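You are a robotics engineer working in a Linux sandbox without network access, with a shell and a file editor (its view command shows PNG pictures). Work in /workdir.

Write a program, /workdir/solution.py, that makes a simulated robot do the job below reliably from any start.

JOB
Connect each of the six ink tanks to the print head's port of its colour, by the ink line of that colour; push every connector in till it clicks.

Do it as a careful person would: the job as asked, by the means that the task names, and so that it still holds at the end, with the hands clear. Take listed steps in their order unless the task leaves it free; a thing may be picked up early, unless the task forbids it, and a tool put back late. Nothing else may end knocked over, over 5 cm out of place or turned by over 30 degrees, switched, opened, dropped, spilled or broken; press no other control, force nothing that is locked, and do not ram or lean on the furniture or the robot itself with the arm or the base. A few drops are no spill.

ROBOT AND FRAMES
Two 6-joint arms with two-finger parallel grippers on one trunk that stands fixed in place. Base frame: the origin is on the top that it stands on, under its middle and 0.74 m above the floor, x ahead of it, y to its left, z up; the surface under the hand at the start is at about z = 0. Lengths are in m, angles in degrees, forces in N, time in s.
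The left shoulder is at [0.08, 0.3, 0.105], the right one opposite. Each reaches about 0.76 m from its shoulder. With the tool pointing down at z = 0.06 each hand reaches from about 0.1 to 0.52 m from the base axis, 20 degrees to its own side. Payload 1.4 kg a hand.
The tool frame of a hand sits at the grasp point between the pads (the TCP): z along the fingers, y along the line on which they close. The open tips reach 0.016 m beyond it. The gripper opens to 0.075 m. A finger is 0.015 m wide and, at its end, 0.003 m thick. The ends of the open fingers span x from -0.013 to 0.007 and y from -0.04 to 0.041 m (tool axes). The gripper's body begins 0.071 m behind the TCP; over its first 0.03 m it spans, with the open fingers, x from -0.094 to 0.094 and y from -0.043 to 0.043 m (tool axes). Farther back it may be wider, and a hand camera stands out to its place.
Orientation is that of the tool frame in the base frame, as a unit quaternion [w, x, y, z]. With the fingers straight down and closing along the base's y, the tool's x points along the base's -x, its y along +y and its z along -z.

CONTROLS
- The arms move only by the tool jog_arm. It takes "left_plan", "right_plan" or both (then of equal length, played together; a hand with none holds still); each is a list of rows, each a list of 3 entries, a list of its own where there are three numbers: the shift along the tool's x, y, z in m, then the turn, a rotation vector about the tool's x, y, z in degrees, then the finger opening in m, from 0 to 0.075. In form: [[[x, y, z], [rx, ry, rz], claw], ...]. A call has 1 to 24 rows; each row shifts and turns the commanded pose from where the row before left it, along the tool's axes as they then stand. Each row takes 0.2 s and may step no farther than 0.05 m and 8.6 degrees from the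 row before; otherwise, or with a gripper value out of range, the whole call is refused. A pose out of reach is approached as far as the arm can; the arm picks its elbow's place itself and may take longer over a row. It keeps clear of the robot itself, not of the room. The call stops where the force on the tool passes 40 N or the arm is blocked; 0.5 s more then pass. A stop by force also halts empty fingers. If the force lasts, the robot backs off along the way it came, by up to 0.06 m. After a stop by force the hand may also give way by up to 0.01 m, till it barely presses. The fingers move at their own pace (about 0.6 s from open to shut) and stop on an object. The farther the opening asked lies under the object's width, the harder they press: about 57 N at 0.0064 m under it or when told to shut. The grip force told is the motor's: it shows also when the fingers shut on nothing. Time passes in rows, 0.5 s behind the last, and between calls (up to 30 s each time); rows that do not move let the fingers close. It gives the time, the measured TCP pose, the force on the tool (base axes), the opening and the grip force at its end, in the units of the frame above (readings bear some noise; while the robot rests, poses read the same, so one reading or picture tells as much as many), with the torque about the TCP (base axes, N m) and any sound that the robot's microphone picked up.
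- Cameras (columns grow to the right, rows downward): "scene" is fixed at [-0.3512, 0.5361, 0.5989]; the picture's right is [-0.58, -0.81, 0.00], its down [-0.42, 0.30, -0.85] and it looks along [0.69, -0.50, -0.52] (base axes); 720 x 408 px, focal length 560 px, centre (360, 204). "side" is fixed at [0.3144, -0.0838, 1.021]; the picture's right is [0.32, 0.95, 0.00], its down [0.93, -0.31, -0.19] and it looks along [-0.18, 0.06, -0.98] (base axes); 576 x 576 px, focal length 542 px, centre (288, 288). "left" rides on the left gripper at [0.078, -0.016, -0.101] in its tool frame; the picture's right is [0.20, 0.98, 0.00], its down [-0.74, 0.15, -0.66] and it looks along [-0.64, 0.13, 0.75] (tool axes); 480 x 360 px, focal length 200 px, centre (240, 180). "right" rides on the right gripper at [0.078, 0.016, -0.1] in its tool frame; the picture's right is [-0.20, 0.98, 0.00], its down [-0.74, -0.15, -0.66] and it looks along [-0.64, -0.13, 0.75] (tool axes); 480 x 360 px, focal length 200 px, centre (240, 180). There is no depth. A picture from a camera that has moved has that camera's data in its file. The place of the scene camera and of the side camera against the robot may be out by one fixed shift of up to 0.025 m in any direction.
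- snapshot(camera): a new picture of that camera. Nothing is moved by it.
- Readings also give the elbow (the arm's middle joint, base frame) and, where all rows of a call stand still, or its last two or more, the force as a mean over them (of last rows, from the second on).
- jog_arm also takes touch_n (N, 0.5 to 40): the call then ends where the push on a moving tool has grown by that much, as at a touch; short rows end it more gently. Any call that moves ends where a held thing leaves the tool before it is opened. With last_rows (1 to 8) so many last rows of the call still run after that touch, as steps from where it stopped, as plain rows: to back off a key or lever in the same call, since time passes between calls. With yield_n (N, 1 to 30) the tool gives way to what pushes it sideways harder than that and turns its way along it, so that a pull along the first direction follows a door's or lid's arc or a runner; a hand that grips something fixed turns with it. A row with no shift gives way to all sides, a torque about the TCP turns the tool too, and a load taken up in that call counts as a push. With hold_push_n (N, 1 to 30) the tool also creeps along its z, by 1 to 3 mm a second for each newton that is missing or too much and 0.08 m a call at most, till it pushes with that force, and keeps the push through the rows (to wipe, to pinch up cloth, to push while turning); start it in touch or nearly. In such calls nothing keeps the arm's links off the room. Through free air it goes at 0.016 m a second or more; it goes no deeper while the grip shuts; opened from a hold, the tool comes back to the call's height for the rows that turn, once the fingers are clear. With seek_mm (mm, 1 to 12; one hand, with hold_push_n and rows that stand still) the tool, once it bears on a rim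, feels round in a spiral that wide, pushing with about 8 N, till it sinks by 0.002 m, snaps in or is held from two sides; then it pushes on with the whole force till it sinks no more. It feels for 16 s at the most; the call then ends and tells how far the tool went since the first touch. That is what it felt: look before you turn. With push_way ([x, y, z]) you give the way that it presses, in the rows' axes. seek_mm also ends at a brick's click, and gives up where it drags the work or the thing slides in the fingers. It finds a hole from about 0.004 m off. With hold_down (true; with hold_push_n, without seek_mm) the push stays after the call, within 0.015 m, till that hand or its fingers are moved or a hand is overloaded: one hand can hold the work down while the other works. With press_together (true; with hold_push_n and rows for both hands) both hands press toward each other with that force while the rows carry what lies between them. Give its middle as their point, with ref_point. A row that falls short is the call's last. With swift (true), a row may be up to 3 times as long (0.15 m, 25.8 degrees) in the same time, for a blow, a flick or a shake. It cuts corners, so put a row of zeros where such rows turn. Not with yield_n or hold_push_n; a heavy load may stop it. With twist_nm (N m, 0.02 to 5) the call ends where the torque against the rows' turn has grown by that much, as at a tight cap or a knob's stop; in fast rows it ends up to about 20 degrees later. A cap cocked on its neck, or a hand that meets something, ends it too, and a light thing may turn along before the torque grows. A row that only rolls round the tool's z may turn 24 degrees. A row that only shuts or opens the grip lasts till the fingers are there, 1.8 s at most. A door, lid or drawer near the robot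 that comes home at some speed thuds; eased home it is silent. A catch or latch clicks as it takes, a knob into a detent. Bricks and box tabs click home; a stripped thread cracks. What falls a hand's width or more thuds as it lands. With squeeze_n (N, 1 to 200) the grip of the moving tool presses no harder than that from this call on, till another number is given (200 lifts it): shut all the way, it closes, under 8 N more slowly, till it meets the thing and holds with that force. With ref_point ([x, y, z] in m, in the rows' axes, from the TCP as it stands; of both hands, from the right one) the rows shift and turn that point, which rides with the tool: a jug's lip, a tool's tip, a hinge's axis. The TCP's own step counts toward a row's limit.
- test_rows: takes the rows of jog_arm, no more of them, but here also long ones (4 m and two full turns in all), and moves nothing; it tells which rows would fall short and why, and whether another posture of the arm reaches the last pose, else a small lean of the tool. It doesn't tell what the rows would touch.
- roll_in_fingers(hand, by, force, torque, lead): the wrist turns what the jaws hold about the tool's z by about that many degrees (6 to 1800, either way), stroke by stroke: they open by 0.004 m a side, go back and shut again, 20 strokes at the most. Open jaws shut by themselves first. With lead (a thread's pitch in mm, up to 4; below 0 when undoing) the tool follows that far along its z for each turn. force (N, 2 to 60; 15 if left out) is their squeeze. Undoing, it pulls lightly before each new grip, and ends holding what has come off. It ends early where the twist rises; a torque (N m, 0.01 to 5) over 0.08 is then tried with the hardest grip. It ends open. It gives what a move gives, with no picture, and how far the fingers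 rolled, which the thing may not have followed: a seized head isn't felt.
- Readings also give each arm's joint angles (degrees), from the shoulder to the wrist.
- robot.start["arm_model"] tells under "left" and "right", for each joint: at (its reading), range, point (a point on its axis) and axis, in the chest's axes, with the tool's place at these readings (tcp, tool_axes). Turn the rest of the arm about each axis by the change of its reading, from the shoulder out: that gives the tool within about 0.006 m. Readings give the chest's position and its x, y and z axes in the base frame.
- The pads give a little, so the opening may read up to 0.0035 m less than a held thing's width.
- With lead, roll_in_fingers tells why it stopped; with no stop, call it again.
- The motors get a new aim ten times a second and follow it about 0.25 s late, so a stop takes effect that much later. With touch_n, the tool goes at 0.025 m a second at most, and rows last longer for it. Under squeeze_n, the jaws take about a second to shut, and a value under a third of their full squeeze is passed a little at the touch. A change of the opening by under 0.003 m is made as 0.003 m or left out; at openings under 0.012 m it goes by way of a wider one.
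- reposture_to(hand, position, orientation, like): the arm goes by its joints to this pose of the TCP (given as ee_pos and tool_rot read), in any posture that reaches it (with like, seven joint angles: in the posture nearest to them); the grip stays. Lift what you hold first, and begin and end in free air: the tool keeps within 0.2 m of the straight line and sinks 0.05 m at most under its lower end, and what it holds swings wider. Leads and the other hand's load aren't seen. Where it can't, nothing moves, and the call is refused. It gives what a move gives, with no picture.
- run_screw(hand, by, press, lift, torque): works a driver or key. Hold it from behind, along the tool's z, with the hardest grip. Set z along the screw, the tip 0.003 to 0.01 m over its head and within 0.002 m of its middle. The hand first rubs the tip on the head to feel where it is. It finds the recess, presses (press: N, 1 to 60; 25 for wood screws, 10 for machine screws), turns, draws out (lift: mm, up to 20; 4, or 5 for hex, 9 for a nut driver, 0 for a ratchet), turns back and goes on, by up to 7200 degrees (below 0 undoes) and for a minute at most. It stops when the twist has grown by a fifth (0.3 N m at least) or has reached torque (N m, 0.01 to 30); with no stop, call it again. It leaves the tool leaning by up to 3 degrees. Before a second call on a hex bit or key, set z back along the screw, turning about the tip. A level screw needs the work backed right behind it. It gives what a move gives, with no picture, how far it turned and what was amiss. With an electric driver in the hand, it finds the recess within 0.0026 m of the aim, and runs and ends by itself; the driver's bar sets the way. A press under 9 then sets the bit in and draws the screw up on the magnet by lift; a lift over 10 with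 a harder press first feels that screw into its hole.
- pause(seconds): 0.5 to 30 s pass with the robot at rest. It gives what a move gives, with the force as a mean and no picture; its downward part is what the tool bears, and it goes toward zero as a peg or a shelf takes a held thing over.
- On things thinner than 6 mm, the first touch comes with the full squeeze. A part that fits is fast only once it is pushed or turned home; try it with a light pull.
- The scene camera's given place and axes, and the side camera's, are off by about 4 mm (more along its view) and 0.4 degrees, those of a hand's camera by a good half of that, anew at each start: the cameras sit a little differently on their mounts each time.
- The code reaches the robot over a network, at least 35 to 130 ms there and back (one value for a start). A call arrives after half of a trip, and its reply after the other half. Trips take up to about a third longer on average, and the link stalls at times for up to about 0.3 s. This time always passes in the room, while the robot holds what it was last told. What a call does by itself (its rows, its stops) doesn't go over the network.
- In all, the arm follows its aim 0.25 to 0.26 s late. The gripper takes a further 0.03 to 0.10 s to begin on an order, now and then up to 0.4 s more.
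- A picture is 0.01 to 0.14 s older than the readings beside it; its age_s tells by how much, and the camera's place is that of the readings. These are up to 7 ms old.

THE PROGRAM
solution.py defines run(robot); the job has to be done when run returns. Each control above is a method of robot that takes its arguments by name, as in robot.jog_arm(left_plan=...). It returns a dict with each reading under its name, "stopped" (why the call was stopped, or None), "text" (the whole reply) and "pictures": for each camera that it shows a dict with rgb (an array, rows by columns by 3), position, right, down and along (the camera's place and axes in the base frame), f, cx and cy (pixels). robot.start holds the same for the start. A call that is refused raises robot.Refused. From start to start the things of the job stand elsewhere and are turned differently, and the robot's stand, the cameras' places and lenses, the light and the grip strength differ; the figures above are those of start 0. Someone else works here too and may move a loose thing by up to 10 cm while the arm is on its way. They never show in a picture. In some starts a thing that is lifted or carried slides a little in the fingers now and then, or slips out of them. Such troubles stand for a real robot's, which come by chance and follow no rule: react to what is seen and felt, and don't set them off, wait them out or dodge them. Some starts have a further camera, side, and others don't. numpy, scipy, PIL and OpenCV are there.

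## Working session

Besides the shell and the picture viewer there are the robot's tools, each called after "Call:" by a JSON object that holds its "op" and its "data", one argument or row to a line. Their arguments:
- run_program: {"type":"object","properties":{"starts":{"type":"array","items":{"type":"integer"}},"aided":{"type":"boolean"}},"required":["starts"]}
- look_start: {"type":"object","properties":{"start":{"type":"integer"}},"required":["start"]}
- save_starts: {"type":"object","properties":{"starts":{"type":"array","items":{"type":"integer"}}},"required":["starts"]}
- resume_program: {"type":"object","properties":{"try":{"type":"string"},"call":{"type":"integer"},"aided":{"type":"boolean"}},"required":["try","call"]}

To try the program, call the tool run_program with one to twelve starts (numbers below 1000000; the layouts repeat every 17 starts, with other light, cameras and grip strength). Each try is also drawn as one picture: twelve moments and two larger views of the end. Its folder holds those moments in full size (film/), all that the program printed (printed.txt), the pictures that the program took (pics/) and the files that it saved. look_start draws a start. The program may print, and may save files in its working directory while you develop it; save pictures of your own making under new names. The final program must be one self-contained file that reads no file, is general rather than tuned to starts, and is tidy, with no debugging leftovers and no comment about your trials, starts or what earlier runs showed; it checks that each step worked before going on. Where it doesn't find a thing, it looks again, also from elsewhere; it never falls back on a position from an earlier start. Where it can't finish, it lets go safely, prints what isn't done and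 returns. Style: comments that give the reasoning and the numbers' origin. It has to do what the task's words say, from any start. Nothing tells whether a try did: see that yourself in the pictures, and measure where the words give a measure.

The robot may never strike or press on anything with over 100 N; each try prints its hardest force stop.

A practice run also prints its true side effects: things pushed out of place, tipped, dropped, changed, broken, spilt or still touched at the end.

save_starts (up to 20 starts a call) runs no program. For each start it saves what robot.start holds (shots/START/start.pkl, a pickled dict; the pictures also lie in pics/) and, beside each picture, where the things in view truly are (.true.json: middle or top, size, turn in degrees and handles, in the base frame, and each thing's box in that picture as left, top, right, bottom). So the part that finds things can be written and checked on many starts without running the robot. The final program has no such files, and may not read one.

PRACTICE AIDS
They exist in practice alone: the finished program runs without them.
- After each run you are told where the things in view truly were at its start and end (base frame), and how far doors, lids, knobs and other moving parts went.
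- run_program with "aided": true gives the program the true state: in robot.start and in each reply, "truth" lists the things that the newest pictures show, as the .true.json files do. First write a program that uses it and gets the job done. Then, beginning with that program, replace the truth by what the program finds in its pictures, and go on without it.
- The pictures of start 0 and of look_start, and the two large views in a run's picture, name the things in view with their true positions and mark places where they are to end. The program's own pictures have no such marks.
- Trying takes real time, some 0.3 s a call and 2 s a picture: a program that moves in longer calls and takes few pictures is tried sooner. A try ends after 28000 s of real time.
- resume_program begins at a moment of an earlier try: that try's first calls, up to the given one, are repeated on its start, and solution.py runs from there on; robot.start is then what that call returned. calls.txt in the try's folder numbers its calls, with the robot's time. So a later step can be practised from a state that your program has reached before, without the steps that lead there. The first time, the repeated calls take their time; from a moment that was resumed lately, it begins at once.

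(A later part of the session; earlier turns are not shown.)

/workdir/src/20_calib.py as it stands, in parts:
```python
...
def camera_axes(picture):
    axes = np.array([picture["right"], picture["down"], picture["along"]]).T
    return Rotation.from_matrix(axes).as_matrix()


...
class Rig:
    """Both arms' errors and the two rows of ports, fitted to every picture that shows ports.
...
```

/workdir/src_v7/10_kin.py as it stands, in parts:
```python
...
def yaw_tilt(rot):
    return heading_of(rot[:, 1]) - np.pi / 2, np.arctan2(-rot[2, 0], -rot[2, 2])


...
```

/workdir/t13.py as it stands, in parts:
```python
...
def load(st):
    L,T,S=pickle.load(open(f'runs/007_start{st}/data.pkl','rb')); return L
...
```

View /workdir/runs/023_start175/film.png

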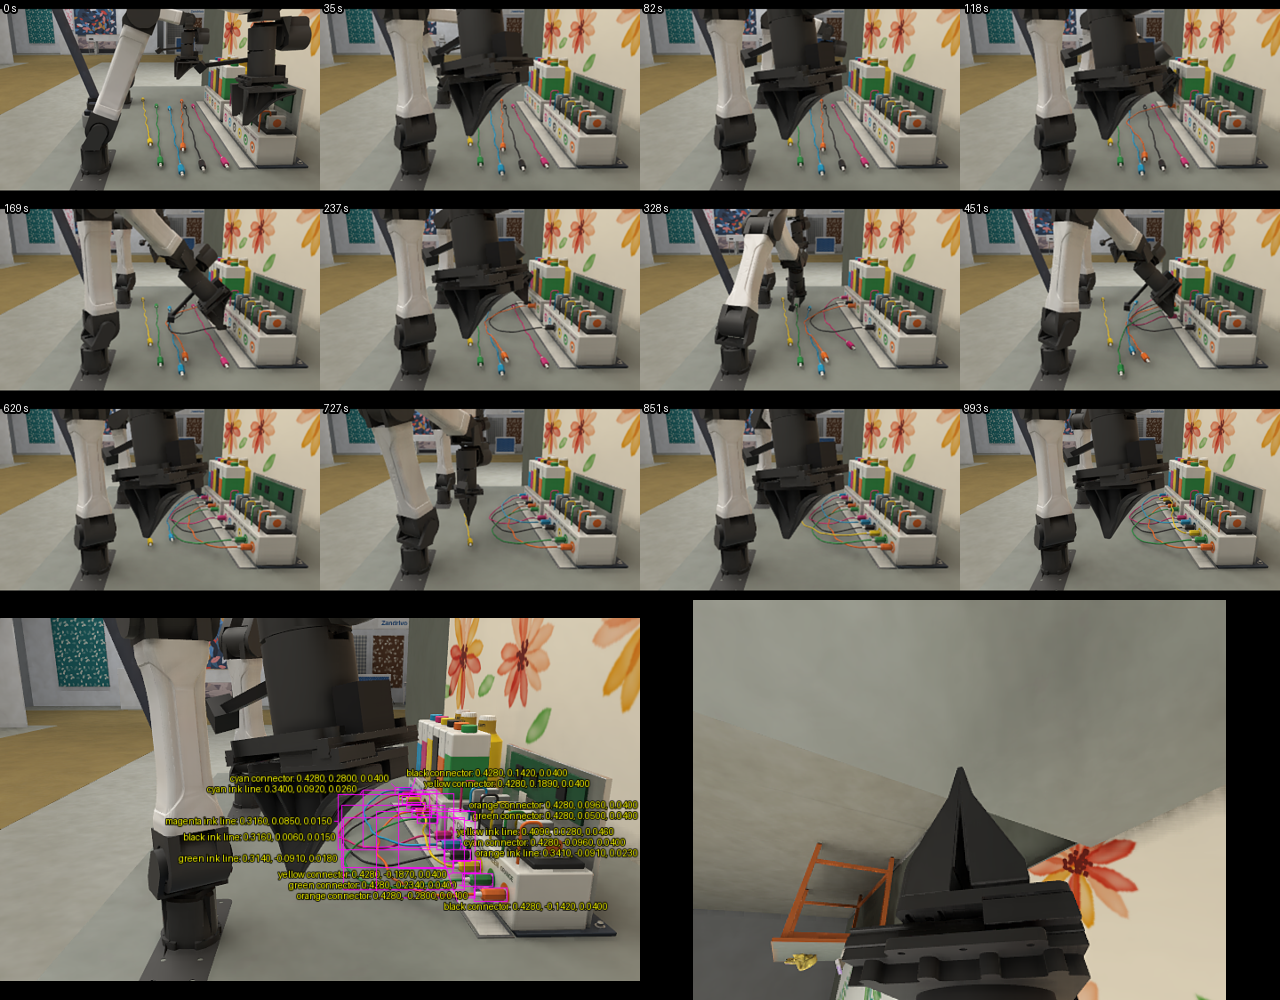

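View /workdir/viz/final0.png

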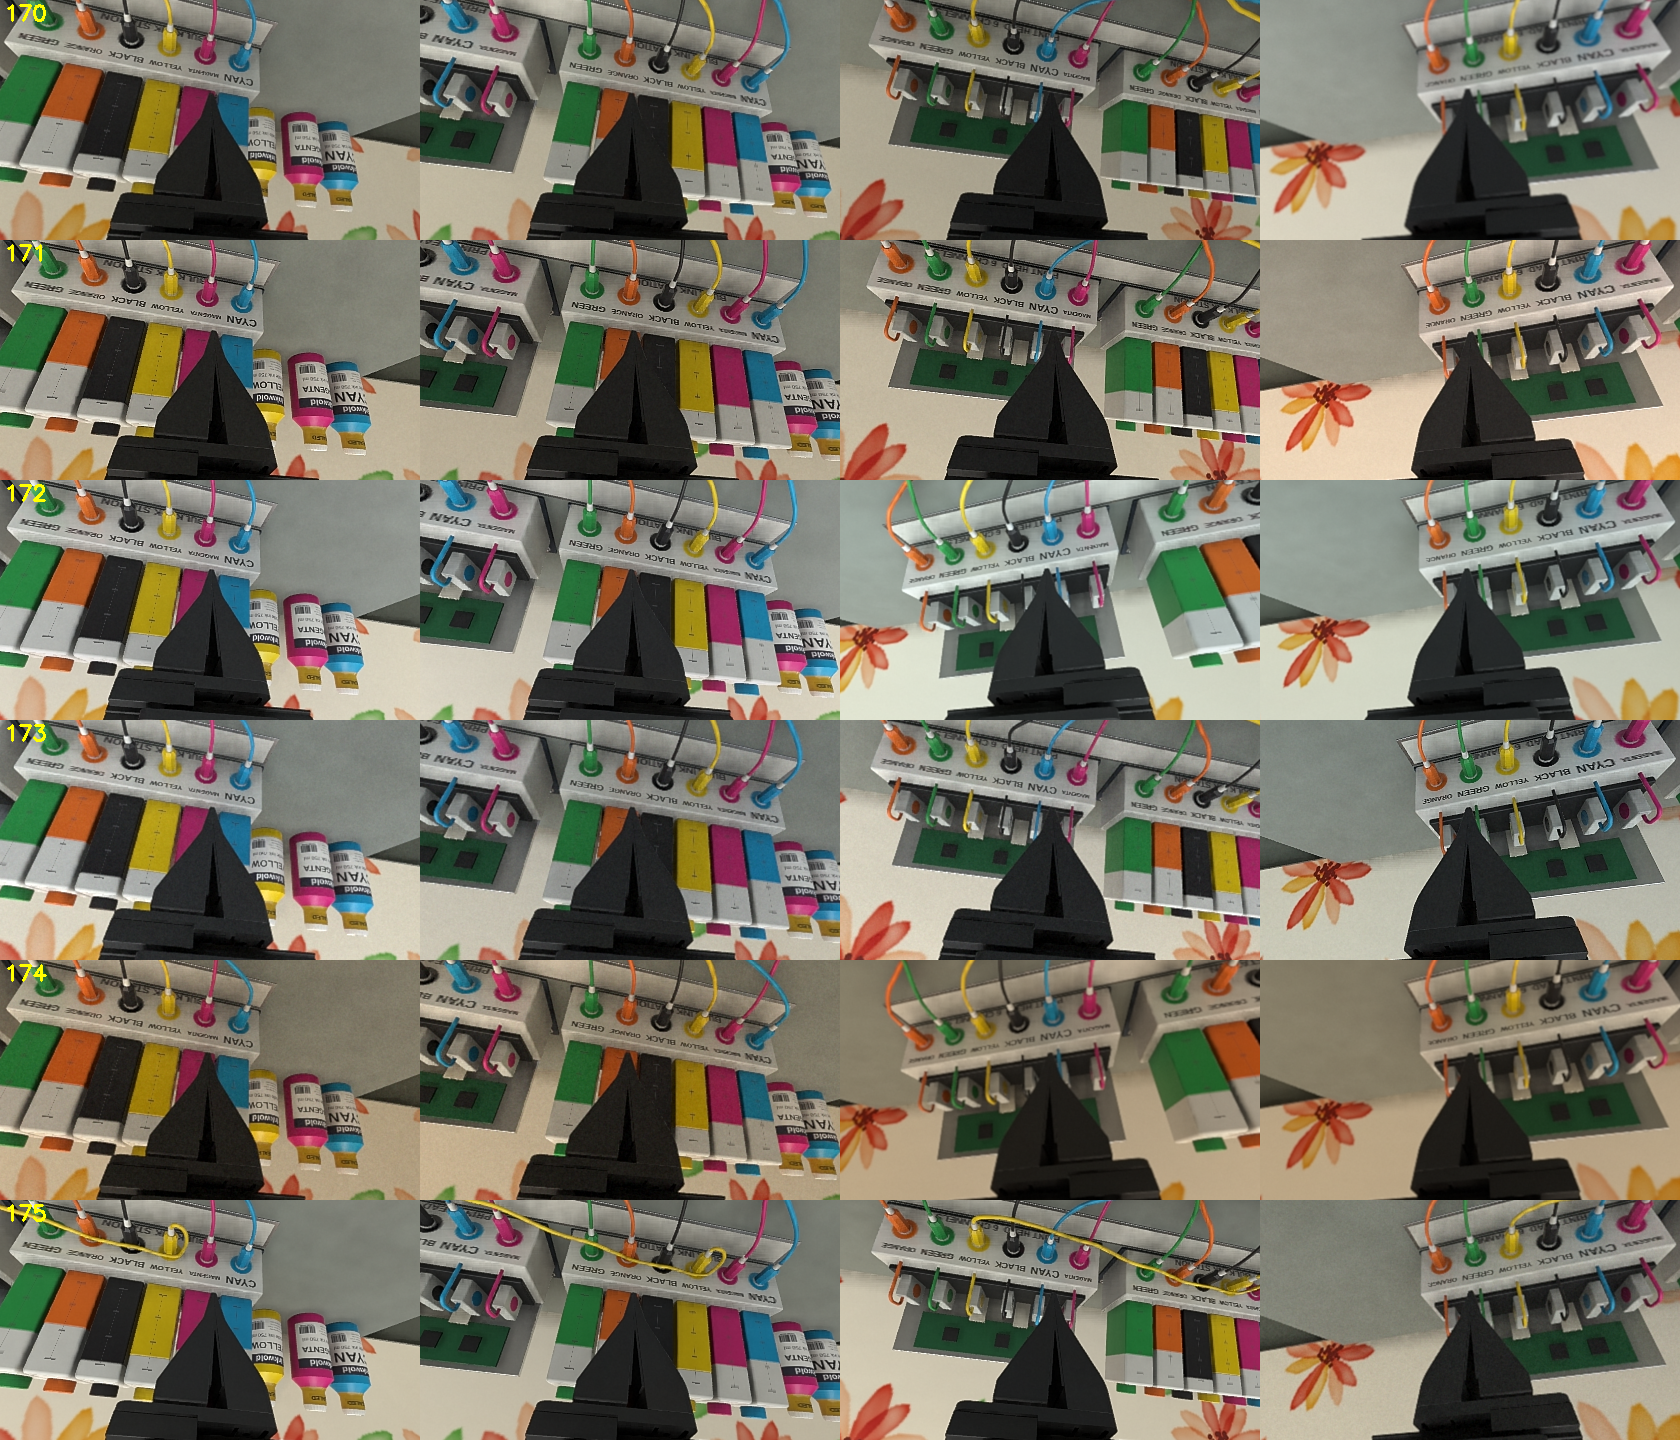

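View /workdir/viz/final1.png

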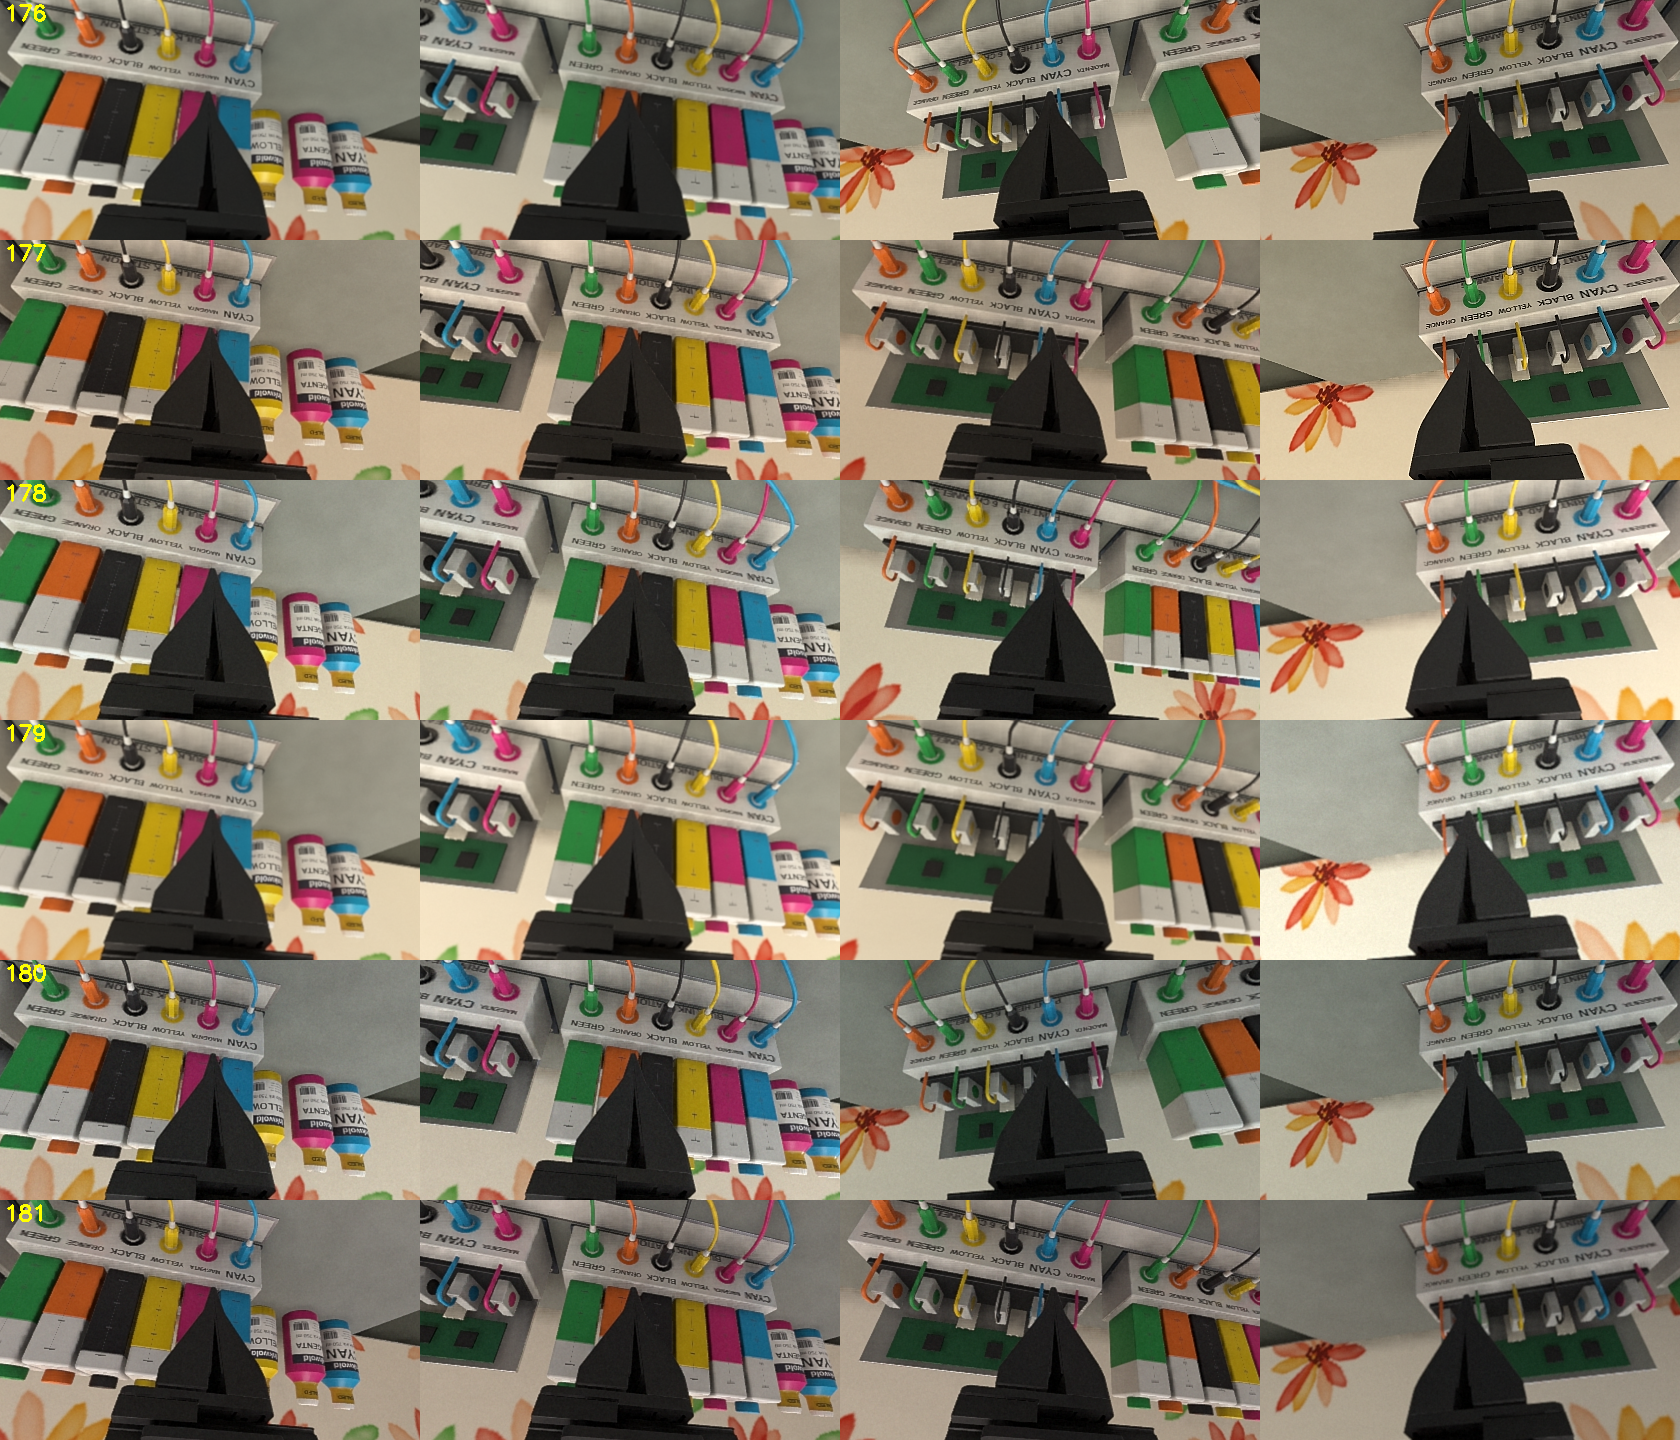

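Call:
{"op": "run_program", "data": {
  "starts": [182,183,184,185,186],
  "aided": false
}}

```text
start 182: the program ran to its end; ended at 782 s after 598 calls; force stops 0; side effects: none; picture: runs/024_start182/film.png
truly, at the start (base frame, m): yellow ink line middle [0.151, -0.253, 0.003]; yellow connector middle [0.199, -0.004, 0.008], turned -11.0 degrees; yellow connector middle [0.102, -0.501, 0.008], turned -11.0 degrees; green ink line middle [0.214, -0.112, 0.003]; green connector middle [0.207, 0.141, 0.008], turned 2.0 degrees; green connector middle [0.222, -0.365, 0.008], turned 2.0 degrees; cyan ink line middle [0.297, -0.296, 0.003]; cyan connector middle [0.261, -0.046, 0.008], turned 4.0 degrees; cyan connector middle [0.333, -0.546, 0.008], turned 8.0 degrees; orange ink line middle [0.277, -0.19, 0.004]; orange connector middle [0.271, 0.062, 0.008], turned 5.0 degrees; orange connector middle [0.295, -0.438, 0.008], turned 20.0 degrees; black ink line middle [0.315, -0.279, 0.004]; black connector middle [0.339, -0.028, 0.008], turned -1.0 degrees; black connector middle [0.278, -0.527, 0.008], turned -1.0 degrees; magenta ink line middle [0.356, -0.189, 0.003]
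truly, at the end (base frame, m): yellow ink line middle [0.341, -0.202, 0.025]; yellow connector middle [0.428, -0.012, 0.04], turned -89.0 degrees; yellow connector middle [0.428, -0.388, 0.04], turned 89.0 degrees; green ink line middle [0.329, -0.294, 0.02]; green connector middle [0.428, -0.15, 0.04], turned -90.0 degrees; green connector middle [0.428, -0.434, 0.04], turned 90.0 degrees; cyan ink line middle [0.343, -0.119, 0.024]; cyan connector middle [0.428, 0.08, 0.04], turned -89.0 degrees; cyan connector middle [0.428, -0.296, 0.04], turned 89.0 degrees; orange ink line middle [0.344, -0.292, 0.023]; orange connector middle [0.428, -0.104, 0.04], turned -89.0 degrees; orange connector middle [0.428, -0.48, 0.04], turned 89.0 degrees; black ink line middle [0.326, -0.181, 0.017]; black connector middle [0.428, -0.058, 0.04], turned -90.0 degrees; black connector middle [0.428, -0.342, 0.04], turned 90.0 degrees; magenta ink line middle [0.317, -0.097, 0.015]
All twelve connectors are home.

start 183: the program ran to its end; ended at 1098 s after 744 calls; force stops 0; side effects: none; picture: runs/024_start183/film.png
truly, at the start (base frame, m): yellow ink line middle [0.173, 0.097, 0.003]; yellow connector middle [0.162, 0.35, 0.008], turned 3.0 degrees; yellow connector middle [0.184, -0.156, 0.008], turned 3.0 degrees; green ink line middle [0.237, 0.074, 0.003]; green connector middle [0.238, 0.327, 0.008], turned 0.0 degrees; green connector middle [0.237, -0.179, 0.008], turned 0.0 degrees; cyan ink line middle [0.309, -0.107, 0.004]; cyan connector middle [0.275, 0.141, 0.008], turned -2.0 degrees; cyan connector middle [0.346, -0.356, 0.008], turned 5.0 degrees; orange ink line middle [0.283, 0.04, 0.003]; orange connector middle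 [0.288, 0.293, 0.008], turned -1.0 degrees; orange connector middle [0.277, -0.213, 0.008], turned -1.0 degrees; black ink line middle [0.308, -0.059, 0.003]; black connector middle [0.326, 0.193, 0.008], turned 0.0 degrees; black connector middle [0.286, -0.311, 0.008], turned -1.0 degrees; magenta ink line middle [0.344, 0.017, 0.003]
truly, at the end (base frame, m): yellow ink line middle [0.34, -0.004, 0.025]; yellow connector middle [0.428, 0.188, 0.04], turned -90.0 degrees; yellow connector middle [0.428, -0.188, 0.04], turned 90.0 degrees; green ink line middle [0.314, -0.092, 0.016]; green connector middle [0.428, 0.05, 0.04], turned -90.0 degrees; green connector middle [0.428, -0.234, 0.04], turned 90.0 degrees; cyan ink line middle [0.346, 0.087, 0.025]; cyan connector middle [0.428, 0.28, 0.04], turned -90.0 degrees; cyan connector middle [0.428, -0.096, 0.04], turned 90.0 degrees; orange ink line middle [0.342, -0.085, 0.02]; orange connector middle [0.428, 0.096, 0.04], turned -89.0 degrees; orange connector middle [0.428, -0.28, 0.04], turned 89.0 degrees; black ink line middle [0.332, 0.026, 0.02]; black connector middle [0.428, 0.142, 0.04], turned -90.0 degrees; black connector middle [0.428, -0.142, 0.04], turned 90.0 degrees; magenta ink line middle [0.321, 0.105, 0.014]
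All twelve connectors are home.

start 184: the program ran to its end; ended at 856 s after 632 calls; force stops 0; side effects: none; picture: runs/024_start184/film.png
truly, at the start (base frame, m): yellow ink line middle [0.208, -0.225, 0.003]; yellow connector middle [0.173, 0.026, 0.008], turned 9.0 degrees; yellow connector middle [0.244, -0.475, 0.008], turned 8.0 degrees; green ink line middle [0.183, -0.13, 0.003]; green connector middle [0.151, 0.121, 0.008], turned 7.0 degrees; green connector middle [0.216, -0.381, 0.008], turned 7.0 degrees; cyan ink line middle [0.256, -0.026, 0.003]; cyan connector middle [0.267, 0.227, 0.008], turned -2.0 degrees; cyan connector middle [0.245, -0.278, 0.008], turned -2.0 degrees; orange ink line middle [0.372, 0.016, 0.003]; orange connector middle [0.389, 0.269, 0.008], turned -4.0 degrees; orange connector middle [0.352, -0.236, 0.008], turned -4.0 degrees; black ink line middle [0.324, -0.082, 0.004]; black connector middle [0.316, 0.17, 0.008], turned -2.0 degrees; black connector middle [0.337, -0.334, 0.008], turned 0.0 degrees; magenta ink line middle [0.321, -0.113, 0.003]
truly, at the end (base frame, m): yellow ink line middle [0.34, -0.101, 0.023]; yellow connector middle [0.428, 0.088, 0.039], turned -89.0 degrees; yellow connector middle [0.428, -0.288, 0.04], turned 89.0 degrees; green ink line middle [0.314, -0.191, 0.017]; green connector middle [0.428, -0.05, 0.04], turned -90.0 degrees; green connector middle [0.428, -0.334, 0.04], turned 90.0 degrees; cyan ink line middle [0.339, -0.004, 0.027]; cyan connector middle [0.428, 0.18, 0.04], turned -90.0 degrees; cyan connector middle [0.428, -0.196, 0.04], turned 90.0 degrees; orange ink line middle [0.345, -0.192, 0.014]; orange connector middle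 [0.428, -0.004, 0.04], turned -89.0 degrees; orange connector middle [0.428, -0.38, 0.04], turned 89.0 degrees; black ink line middle [0.318, -0.086, 0.015]; black connector middle [0.428, 0.042, 0.04], turned -90.0 degrees; black connector middle [0.428, -0.242, 0.04], turned 90.0 degrees; magenta ink line middle [0.315, -0.017, 0.016]
All twelve connectors are home.

start 185: the program ran to its end; ended at 817 s after 596 calls; force stops 0; side effects: none; picture: runs/024_start185/film.png
truly, at the start (base frame, m): yellow ink line middle [0.17, -0.215, 0.003]; yellow connector middle [0.137, 0.036, 0.008], turned 7.0 degrees; yellow connector middle [0.203, -0.466, 0.008], turned 7.0 degrees; green ink line middle [0.183, -0.036, 0.003]; green connector middle [0.147, 0.214, 0.008], turned 8.0 degrees; green connector middle [0.219, -0.287, 0.008], turned 8.0 degrees; cyan ink line middle [0.26, -0.158, 0.003]; cyan connector middle [0.242, 0.094, 0.008], turned 4.0 degrees; cyan connector middle [0.278, -0.411, 0.008], turned 4.0 degrees; orange ink line middle [0.305, -0.041, 0.004]; orange connector middle [0.319, 0.197, 0.008], turned 18.0 degrees; orange connector middle [0.285, -0.274, 0.008], turned 26.0 degrees; black ink line middle [0.301, -0.09, 0.003]; black connector middle [0.274, 0.162, 0.008], turned 6.0 degrees; black connector middle [0.327, -0.341, 0.008], turned 6.0 degrees; magenta ink line middle [0.37, -0.136, 0.003]
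truly, at the end (base frame, m): yellow ink line middle [0.341, -0.1, 0.024]; yellow connector middle [0.428, 0.088, 0.04], turned -90.0 degrees; yellow connector middle [0.428, -0.288, 0.04], turned 90.0 degrees; green ink line middle [0.314, -0.193, 0.018]; green connector middle [0.428, -0.05, 0.04], turned -89.0 degrees; green connector middle [0.428, -0.334, 0.04], turned 90.0 degrees; cyan ink line middle [0.342, -0.009, 0.022]; cyan connector middle [0.428, 0.18, 0.04], turned -90.0 degrees; cyan connector middle [0.428, -0.196, 0.04], turned 90.0 degrees; orange ink line middle [0.343, -0.193, 0.023]; orange connector middle [0.428, -0.004, 0.04], turned -89.0 degrees; orange connector middle [0.428, -0.38, 0.04], turned 89.0 degrees; black ink line middle [0.316, -0.106, 0.014]; black connector middle [0.428, 0.042, 0.04], turned -90.0 degrees; black connector middle [0.428, -0.242, 0.04], turned 90.0 degrees; magenta ink line middle [0.316, -0.007, 0.014]
All twelve connectors are home.

start 186: the program ran to its end; ended at 945 s after 634 calls; force stops 0; side effects: none; picture: runs/024_start186/film.png
truly, at the start (base frame, m): yellow ink line middle [0.152, 0.142, 0.003]; yellow connector middle [0.163, 0.395, 0.008], turned -2.0 degrees; yellow connector middle [0.142, -0.111, 0.008], turned -2.0 degrees; green ink line middle [0.226, 0.102, 0.003]; green connector middle [0.222, 0.355, 0.008], turned 1.0 degrees; green connector middle [0.231, -0.151, 0.008], turned 1.0 degrees; cyan ink line middle [0.278, 0.16, 0.003]; cyan connector middle [0.291, 0.413, 0.008], turned -3.0 degrees; cyan connector middle [0.264, -0.093, 0.008], turned -3.0 degrees; orange ink line middle [0.294, 0.08, 0.003]; orange connector middle [0.297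, 0.333, 0.008], turned -2.0 degrees; orange connector middle [0.288, -0.173, 0.008], turned -4.0 degrees; black ink line middle [0.316, -0.024, 0.003]; black connector middle [0.33, 0.228, 0.008], turned -3.0 degrees; black connector middle [0.301, -0.277, 0.008], turned -4.0 degrees; magenta ink line middle [0.359, 0.086, 0.003]
truly, at the end (base frame, m): yellow ink line middle [0.34, 0.05, 0.027]; yellow connector middle [0.428, 0.238, 0.04], turned -90.0 degrees; yellow connector middle [0.428, -0.138, 0.04], turned 89.0 degrees; green ink line middle [0.314, -0.04, 0.018]; green connector middle [0.428, 0.1, 0.04], turned -90.0 degrees; green connector middle [0.428, -0.184, 0.04], turned 90.0 degrees; cyan ink line middle [0.341, 0.141, 0.021]; cyan connector middle [0.428, 0.33, 0.04], turned -90.0 degrees; cyan connector middle [0.428, -0.046, 0.04], turned 89.0 degrees; orange ink line middle [0.34, -0.04, 0.023]; orange connector middle [0.428, 0.146, 0.04], turned -89.0 degrees; orange connector middle [0.428, -0.23, 0.04], turned 89.0 degrees; black ink line middle [0.316, 0.054, 0.014]; black connector middle [0.428, 0.192, 0.04], turned -90.0 degrees; black connector middle [0.428, -0.092, 0.04], turned 90.0 degrees; magenta ink line middle [0.315, 0.14, 0.016]
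All twelve connectors are home.
```

```bash
cd /workdir; cat runs/023_start174/pics/676_left.json; echo; sed -n 1,3p runs/023_start174/calls.txt; ls runs/023_start174/pics | head -8; md5sum solution.py v7_solution.py runs/023_start174/solution.py
```

```text
{"position": [0.24, 0.2109, 0.1049], "right": [-0.1962, 0.9739, -0.1138], "down": [0.1283, 0.1406, 0.9817], "along": [0.9722, 0.178, -0.1526], "f": 200.1, "cx": 240.0, "cy": 180.0, "age_s": 0.025}
1 1.2 s jog_arm
2 3.0 s jog_arm
3 6.4 s jog_arm
000_left.json
000_left.png
000_right.json
000_right.png
000_scene.json
000_scene.png
000_side.json
000_side.png
f7fa18708e19ac6bc3fed1b5b5be9b53  solution.py
f7fa18708e19ac6bc3fed1b5b5be9b53  v7_solution.py
f7fa18708e19ac6bc3fed1b5b5be9b53  runs/023_start174/solution.py
```

```bash
cd /workdir && cat > seq.py <<'E'
import glob,json,cv2,pickle,numpy as np,solution as S
start=pickle.load(open('runs/019_start159/shots.pkl','rb'))['start']; rig=S.Rig(start)
tot=dict(P=0,M=0,x=0,again=0,lost=0); odd=[]
for d in sorted(glob.glob('runs/02[34]_start*')):
    seq=[];files=[]
    for f in sorted(glob.glob(d+'/pics/*.json')):
        n,h=f.split('/')[-1][:-5].split('_')
        if n=='000': continue
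        p=json.load(open(f)); arm=rig.arms[h]
        rot=S.camera_axes(p)@arm.mount_rot.T; pos=np.array(p['position'])-rot@arm.mount_pos
        yaw,tilt=np.degrees(S.yaw_tilt(rot)); yaw=(yaw+180)%360-180
        im=cv2.imread(f[:-5]+'.png')
        if len(seq)<16: c='.'
        elif pos[2]>0.125: c='l'
        elif abs(yaw)<14 and tilt>32 and pos[0]>0.35: c='O' if pos[2]>0.072 else 'N'
        else: c='h'
        seq.append(c); files.append(f[:-5]+'.png')
    s=''.join(seq)
    print(d[-3:],s[16:],'| O',s.count('O'),'N',s.count('N'))
    pickle.dump((s,files),open('/tmp/seq%s.pkl'%d[-3:],'wb'))
rows=[]
for s in range(182,187):
    f=sorted(glob.glob(f'runs/024_start{s}/pics/*.png'))
    ims=[cv2.imread(x)[40:200,30:450].copy() for x in f[-4:]]
    cv2.putText(ims[0],str(s),(4,20),0,0.7,(0,255,255),2); rows.append(np.hstack(ims))
cv2.imwrite('viz/final2.png',np.vstack(rows))
E
python3 seq.py
```

```text
170 hONlhONlhhNhONhONlhONhhONlhONhllhONlhONhllhONlhlhONllll | O 11 N 12
171 hONlhONlhONlhONlhlhONhONlhONhONhONhlhONhllhONlhlhlhONllll | O 12 N 12
172 hONlhONlhONhONlhONlhONlhONlhONhlhONhONhlhONhlhlhONllll | O 12 N 12
173 hONlhONlhhONlhONlhONlhONhONhhONhhONhONhhllhONlhlhONllll | O 12 N 12
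174 hONllllhONlhONhONlhONlhONhONhhONlhONlhONhONhlhONllll | O 12 N 12
175 hONlhONlhONhONlhONlhllhONhONhONhONlhONhllhONlhlllllllhONllll | O 12 N 12
176 hONlhONlhONlhONlhONhONlhONhONhhONhONhONlhONllll | O 12 N 12
177 hONlhONlhhNhONlhONlhONhONlhllhONlhONhhONhlhONhlhONllll | O 11 N 12
178 hONlhONlhONlhONllhONhONlhONhONhONlllhONhlhONhlhONllll | O 12 N 12
179 hONlhONlhONlhllhONlllllllhONhONhONlhONhONhllhONlhONhhlhlhONllll | O 12 N 12
180 hONlhONhONlhONlhONlhONhONhONlhONhONlhONhlhONllll | O 12 N 12
181 hONllhONhONlhONlhONhONlhONlhONhONlhONhONhlhONllll | O 12 N 12
182 hONlhONhONlhONlhONllhONhONlhONhONhONlhONhONllll | O 12 N 12
183 hONlhONlhhONlhONhONhhONlhllhONlhONhlhONhllhONlhONhlhONllll | O 12 N 12
184 hONlhONlhONlhONlhONhONlhONhONhONhONhONlhlhONllll | O 12 N 12
185 hONlhONlhONlhONhONhONlhhONhONlhONlhONhONhONllll | O 12 N 12
186 hONlhONhONlhONlhONhONhONlhONlhONhONlhONhhlhONllll | O 12 N 12
```

View /workdir/viz/final2.png

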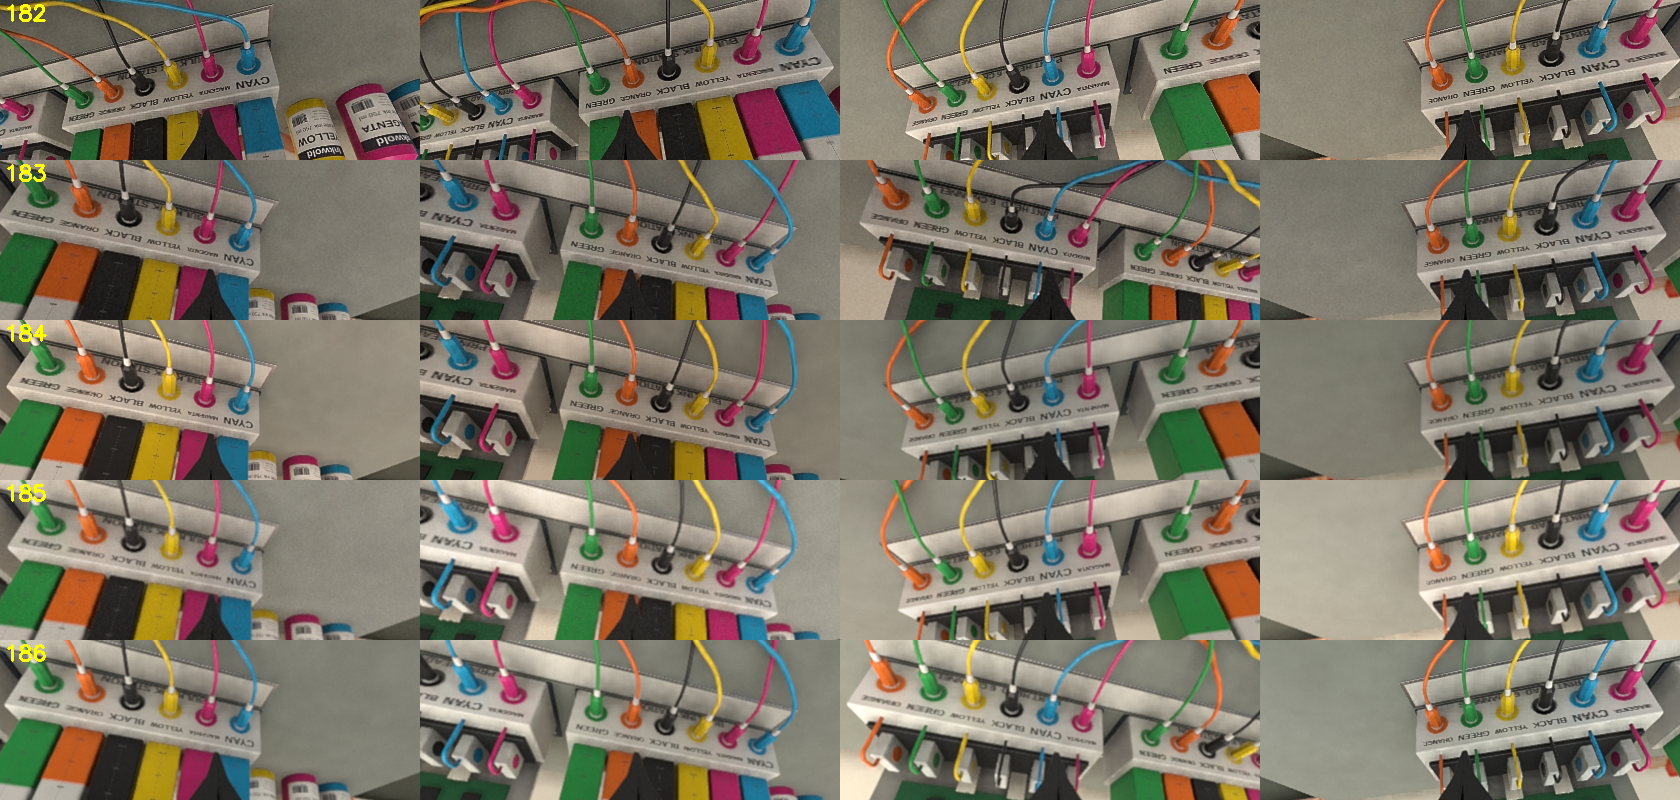

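```bash
cd /workdir && cat > seq2.py <<'E'
import glob,json,cv2,pickle,numpy as np,solution as S
start=pickle.load(open('runs/019_start159/shots.pkl','rb'))['start']; rig=S.Rig(start)
ims=[]
for st in range(170,187):
    s,files=pickle.load(open('/tmp/seq%d.pkl'%st,'rb'))
    d=files[0].split('/pics')[0]
    calls=[l.split() for l in open(d+'/calls.txt')]
    snaps=[i for i,c in enumerate(calls) if c[-1]=='snapshot']
    assert len(snaps)==len(files),(len(snaps),len(files))
    out=[]
    for i,c in enumerate(s[:-1]):
        if c=='h' and s[i+1] not in 'ON' and s[i+2:i+3]!='N' or (c=='h' and s[i+1]=='O' and False):
            f=files[i]; h=f.split('_')[-1][:-4]; p=json.load(open(f[:-4]+'.json')); arm=rig.arms[h]
            rot=S.camera_axes(p)@arm.mount_rot.T; pos=np.array(p['position'])-rot@arm.mount_pos
            yaw,tilt=np.degrees(S.yaw_tilt(rot)); n=snaps[i+1]-snaps[i]-1
            out.append('%d:%s t%.0f n%d>%s'%(i,h[0],tilt,n,s[i+1]))
            if tilt>33 and n>4:
                for j in (i,i+1):
                    im=cv2.resize(cv2.imread(files[j])[:270],None,fx=0.85,fy=0.85); cv2.putText(im,'%d %d %s n%d'%(st,j,s[j],n),(4,18),0,0.6,(0,255,255),2); ims.append(im)
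    print(st,' | '.join(out))
print(len(ims)//2)
while len(ims)%4: ims.append(0*ims[0])
if ims: cv2.imwrite('viz/a.png',np.vstack([np.hstack(ims[i:i+4]) for i in range(0,min(len(ims),24),4)]))
E
python3 seq2.py; sed -n '/def moving_grasps/,/return found/p' solution.py
```

```text
170 37:l t43 n1>h | 45:r t4 n34>l | 55:r t1 n24>l | 62:l t-13 n33>l
171 32:r t42 n1>l | 50:l t43 n2>l | 55:l t1 n29>l | 62:r t-15 n37>l | 64:r t-1 n24>l
172 46:l t1 n29>l | 54:r t1 n27>l | 59:l t42 n25>l | 61:r t2 n25>l
173 24:l t41 n1>h | 43:r t45 n1>h | 47:r t42 n1>h | 54:r t40 n1>h | 55:r t40 n31>l | 62:r t-16 n27>l
174 44:r t42 n1>h | 59:l t-3 n30>l
175 35:l t0 n25>l | 54:r t1 n25>l | 61:l t-14 n37>l
176 45:r t40 n1>h
177 42:l t-0 n25>l | 52:l t2 n2>h | 56:r t1 n25>l | 61:l t-11 n28>l
178 55:l t-1 n24>l | 60:l t-18 n32>l
179 28:l t-1 n24>l | 57:l t2 n24>l | 67:l t43 n5>h | 68:r t-14 n21>l | 70:r t-0 n24>l
180 55:r t-13 n19>l
181 56:l t-18 n26>l
182 
183 24:r t46 n1>h | 35:r t40 n1>h | 40:r t2 n26>l | 50:r t-3 n25>l | 55:r t3 n28>l | 65:l t-17 n25>l
184 55:r t1 n25>l
185 38:r t46 n1>h
186 55:l t-15 n5>h | 56:r t41 n30>l
4
    def moving_grasps(self):
        """(cost, grasp, (middle, heading)) of each way to lay the connector where a plugging grasp fits."""
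        at = self.seen.middle, self.seen.heading
        landings, found = self.landings(*at), []
        for hand in self.cell.hands.values():
            for twist in (0, 180, 15, -15, 165, -165):
                for tilt in (0, 20, 40, -15):
                    grasp = Grasp(hand, np.radians(twist), np.radians(tilt), "middle")
                    landing = grasp.possible(*at) and self.best_landing(grasp.shut(), *at, landings)
                    if landing:
                        cost = 3 + (twist % 180 != 0) * 1.5 + abs(tilt) / 60 + (hand not in self.hands[:1]) * 0.5
                        found.append((cost + landing[0] + grasp.crowding(*at, self.obstacles), grasp, landing[1:]))
        return found
```

View /workdir/viz/a.png

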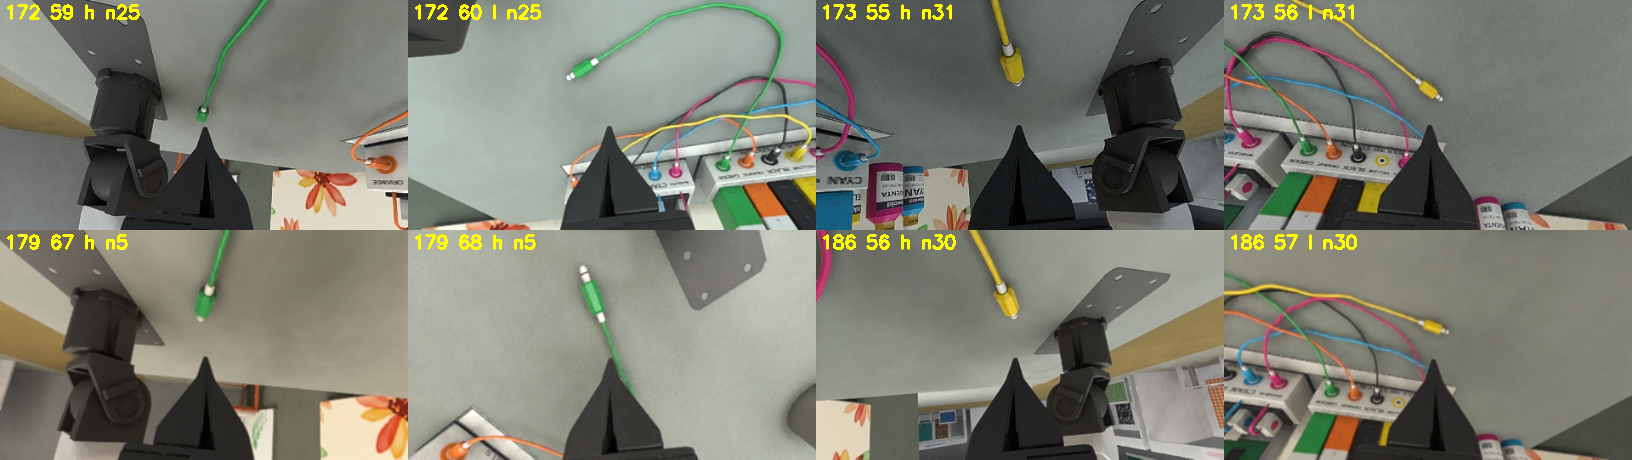

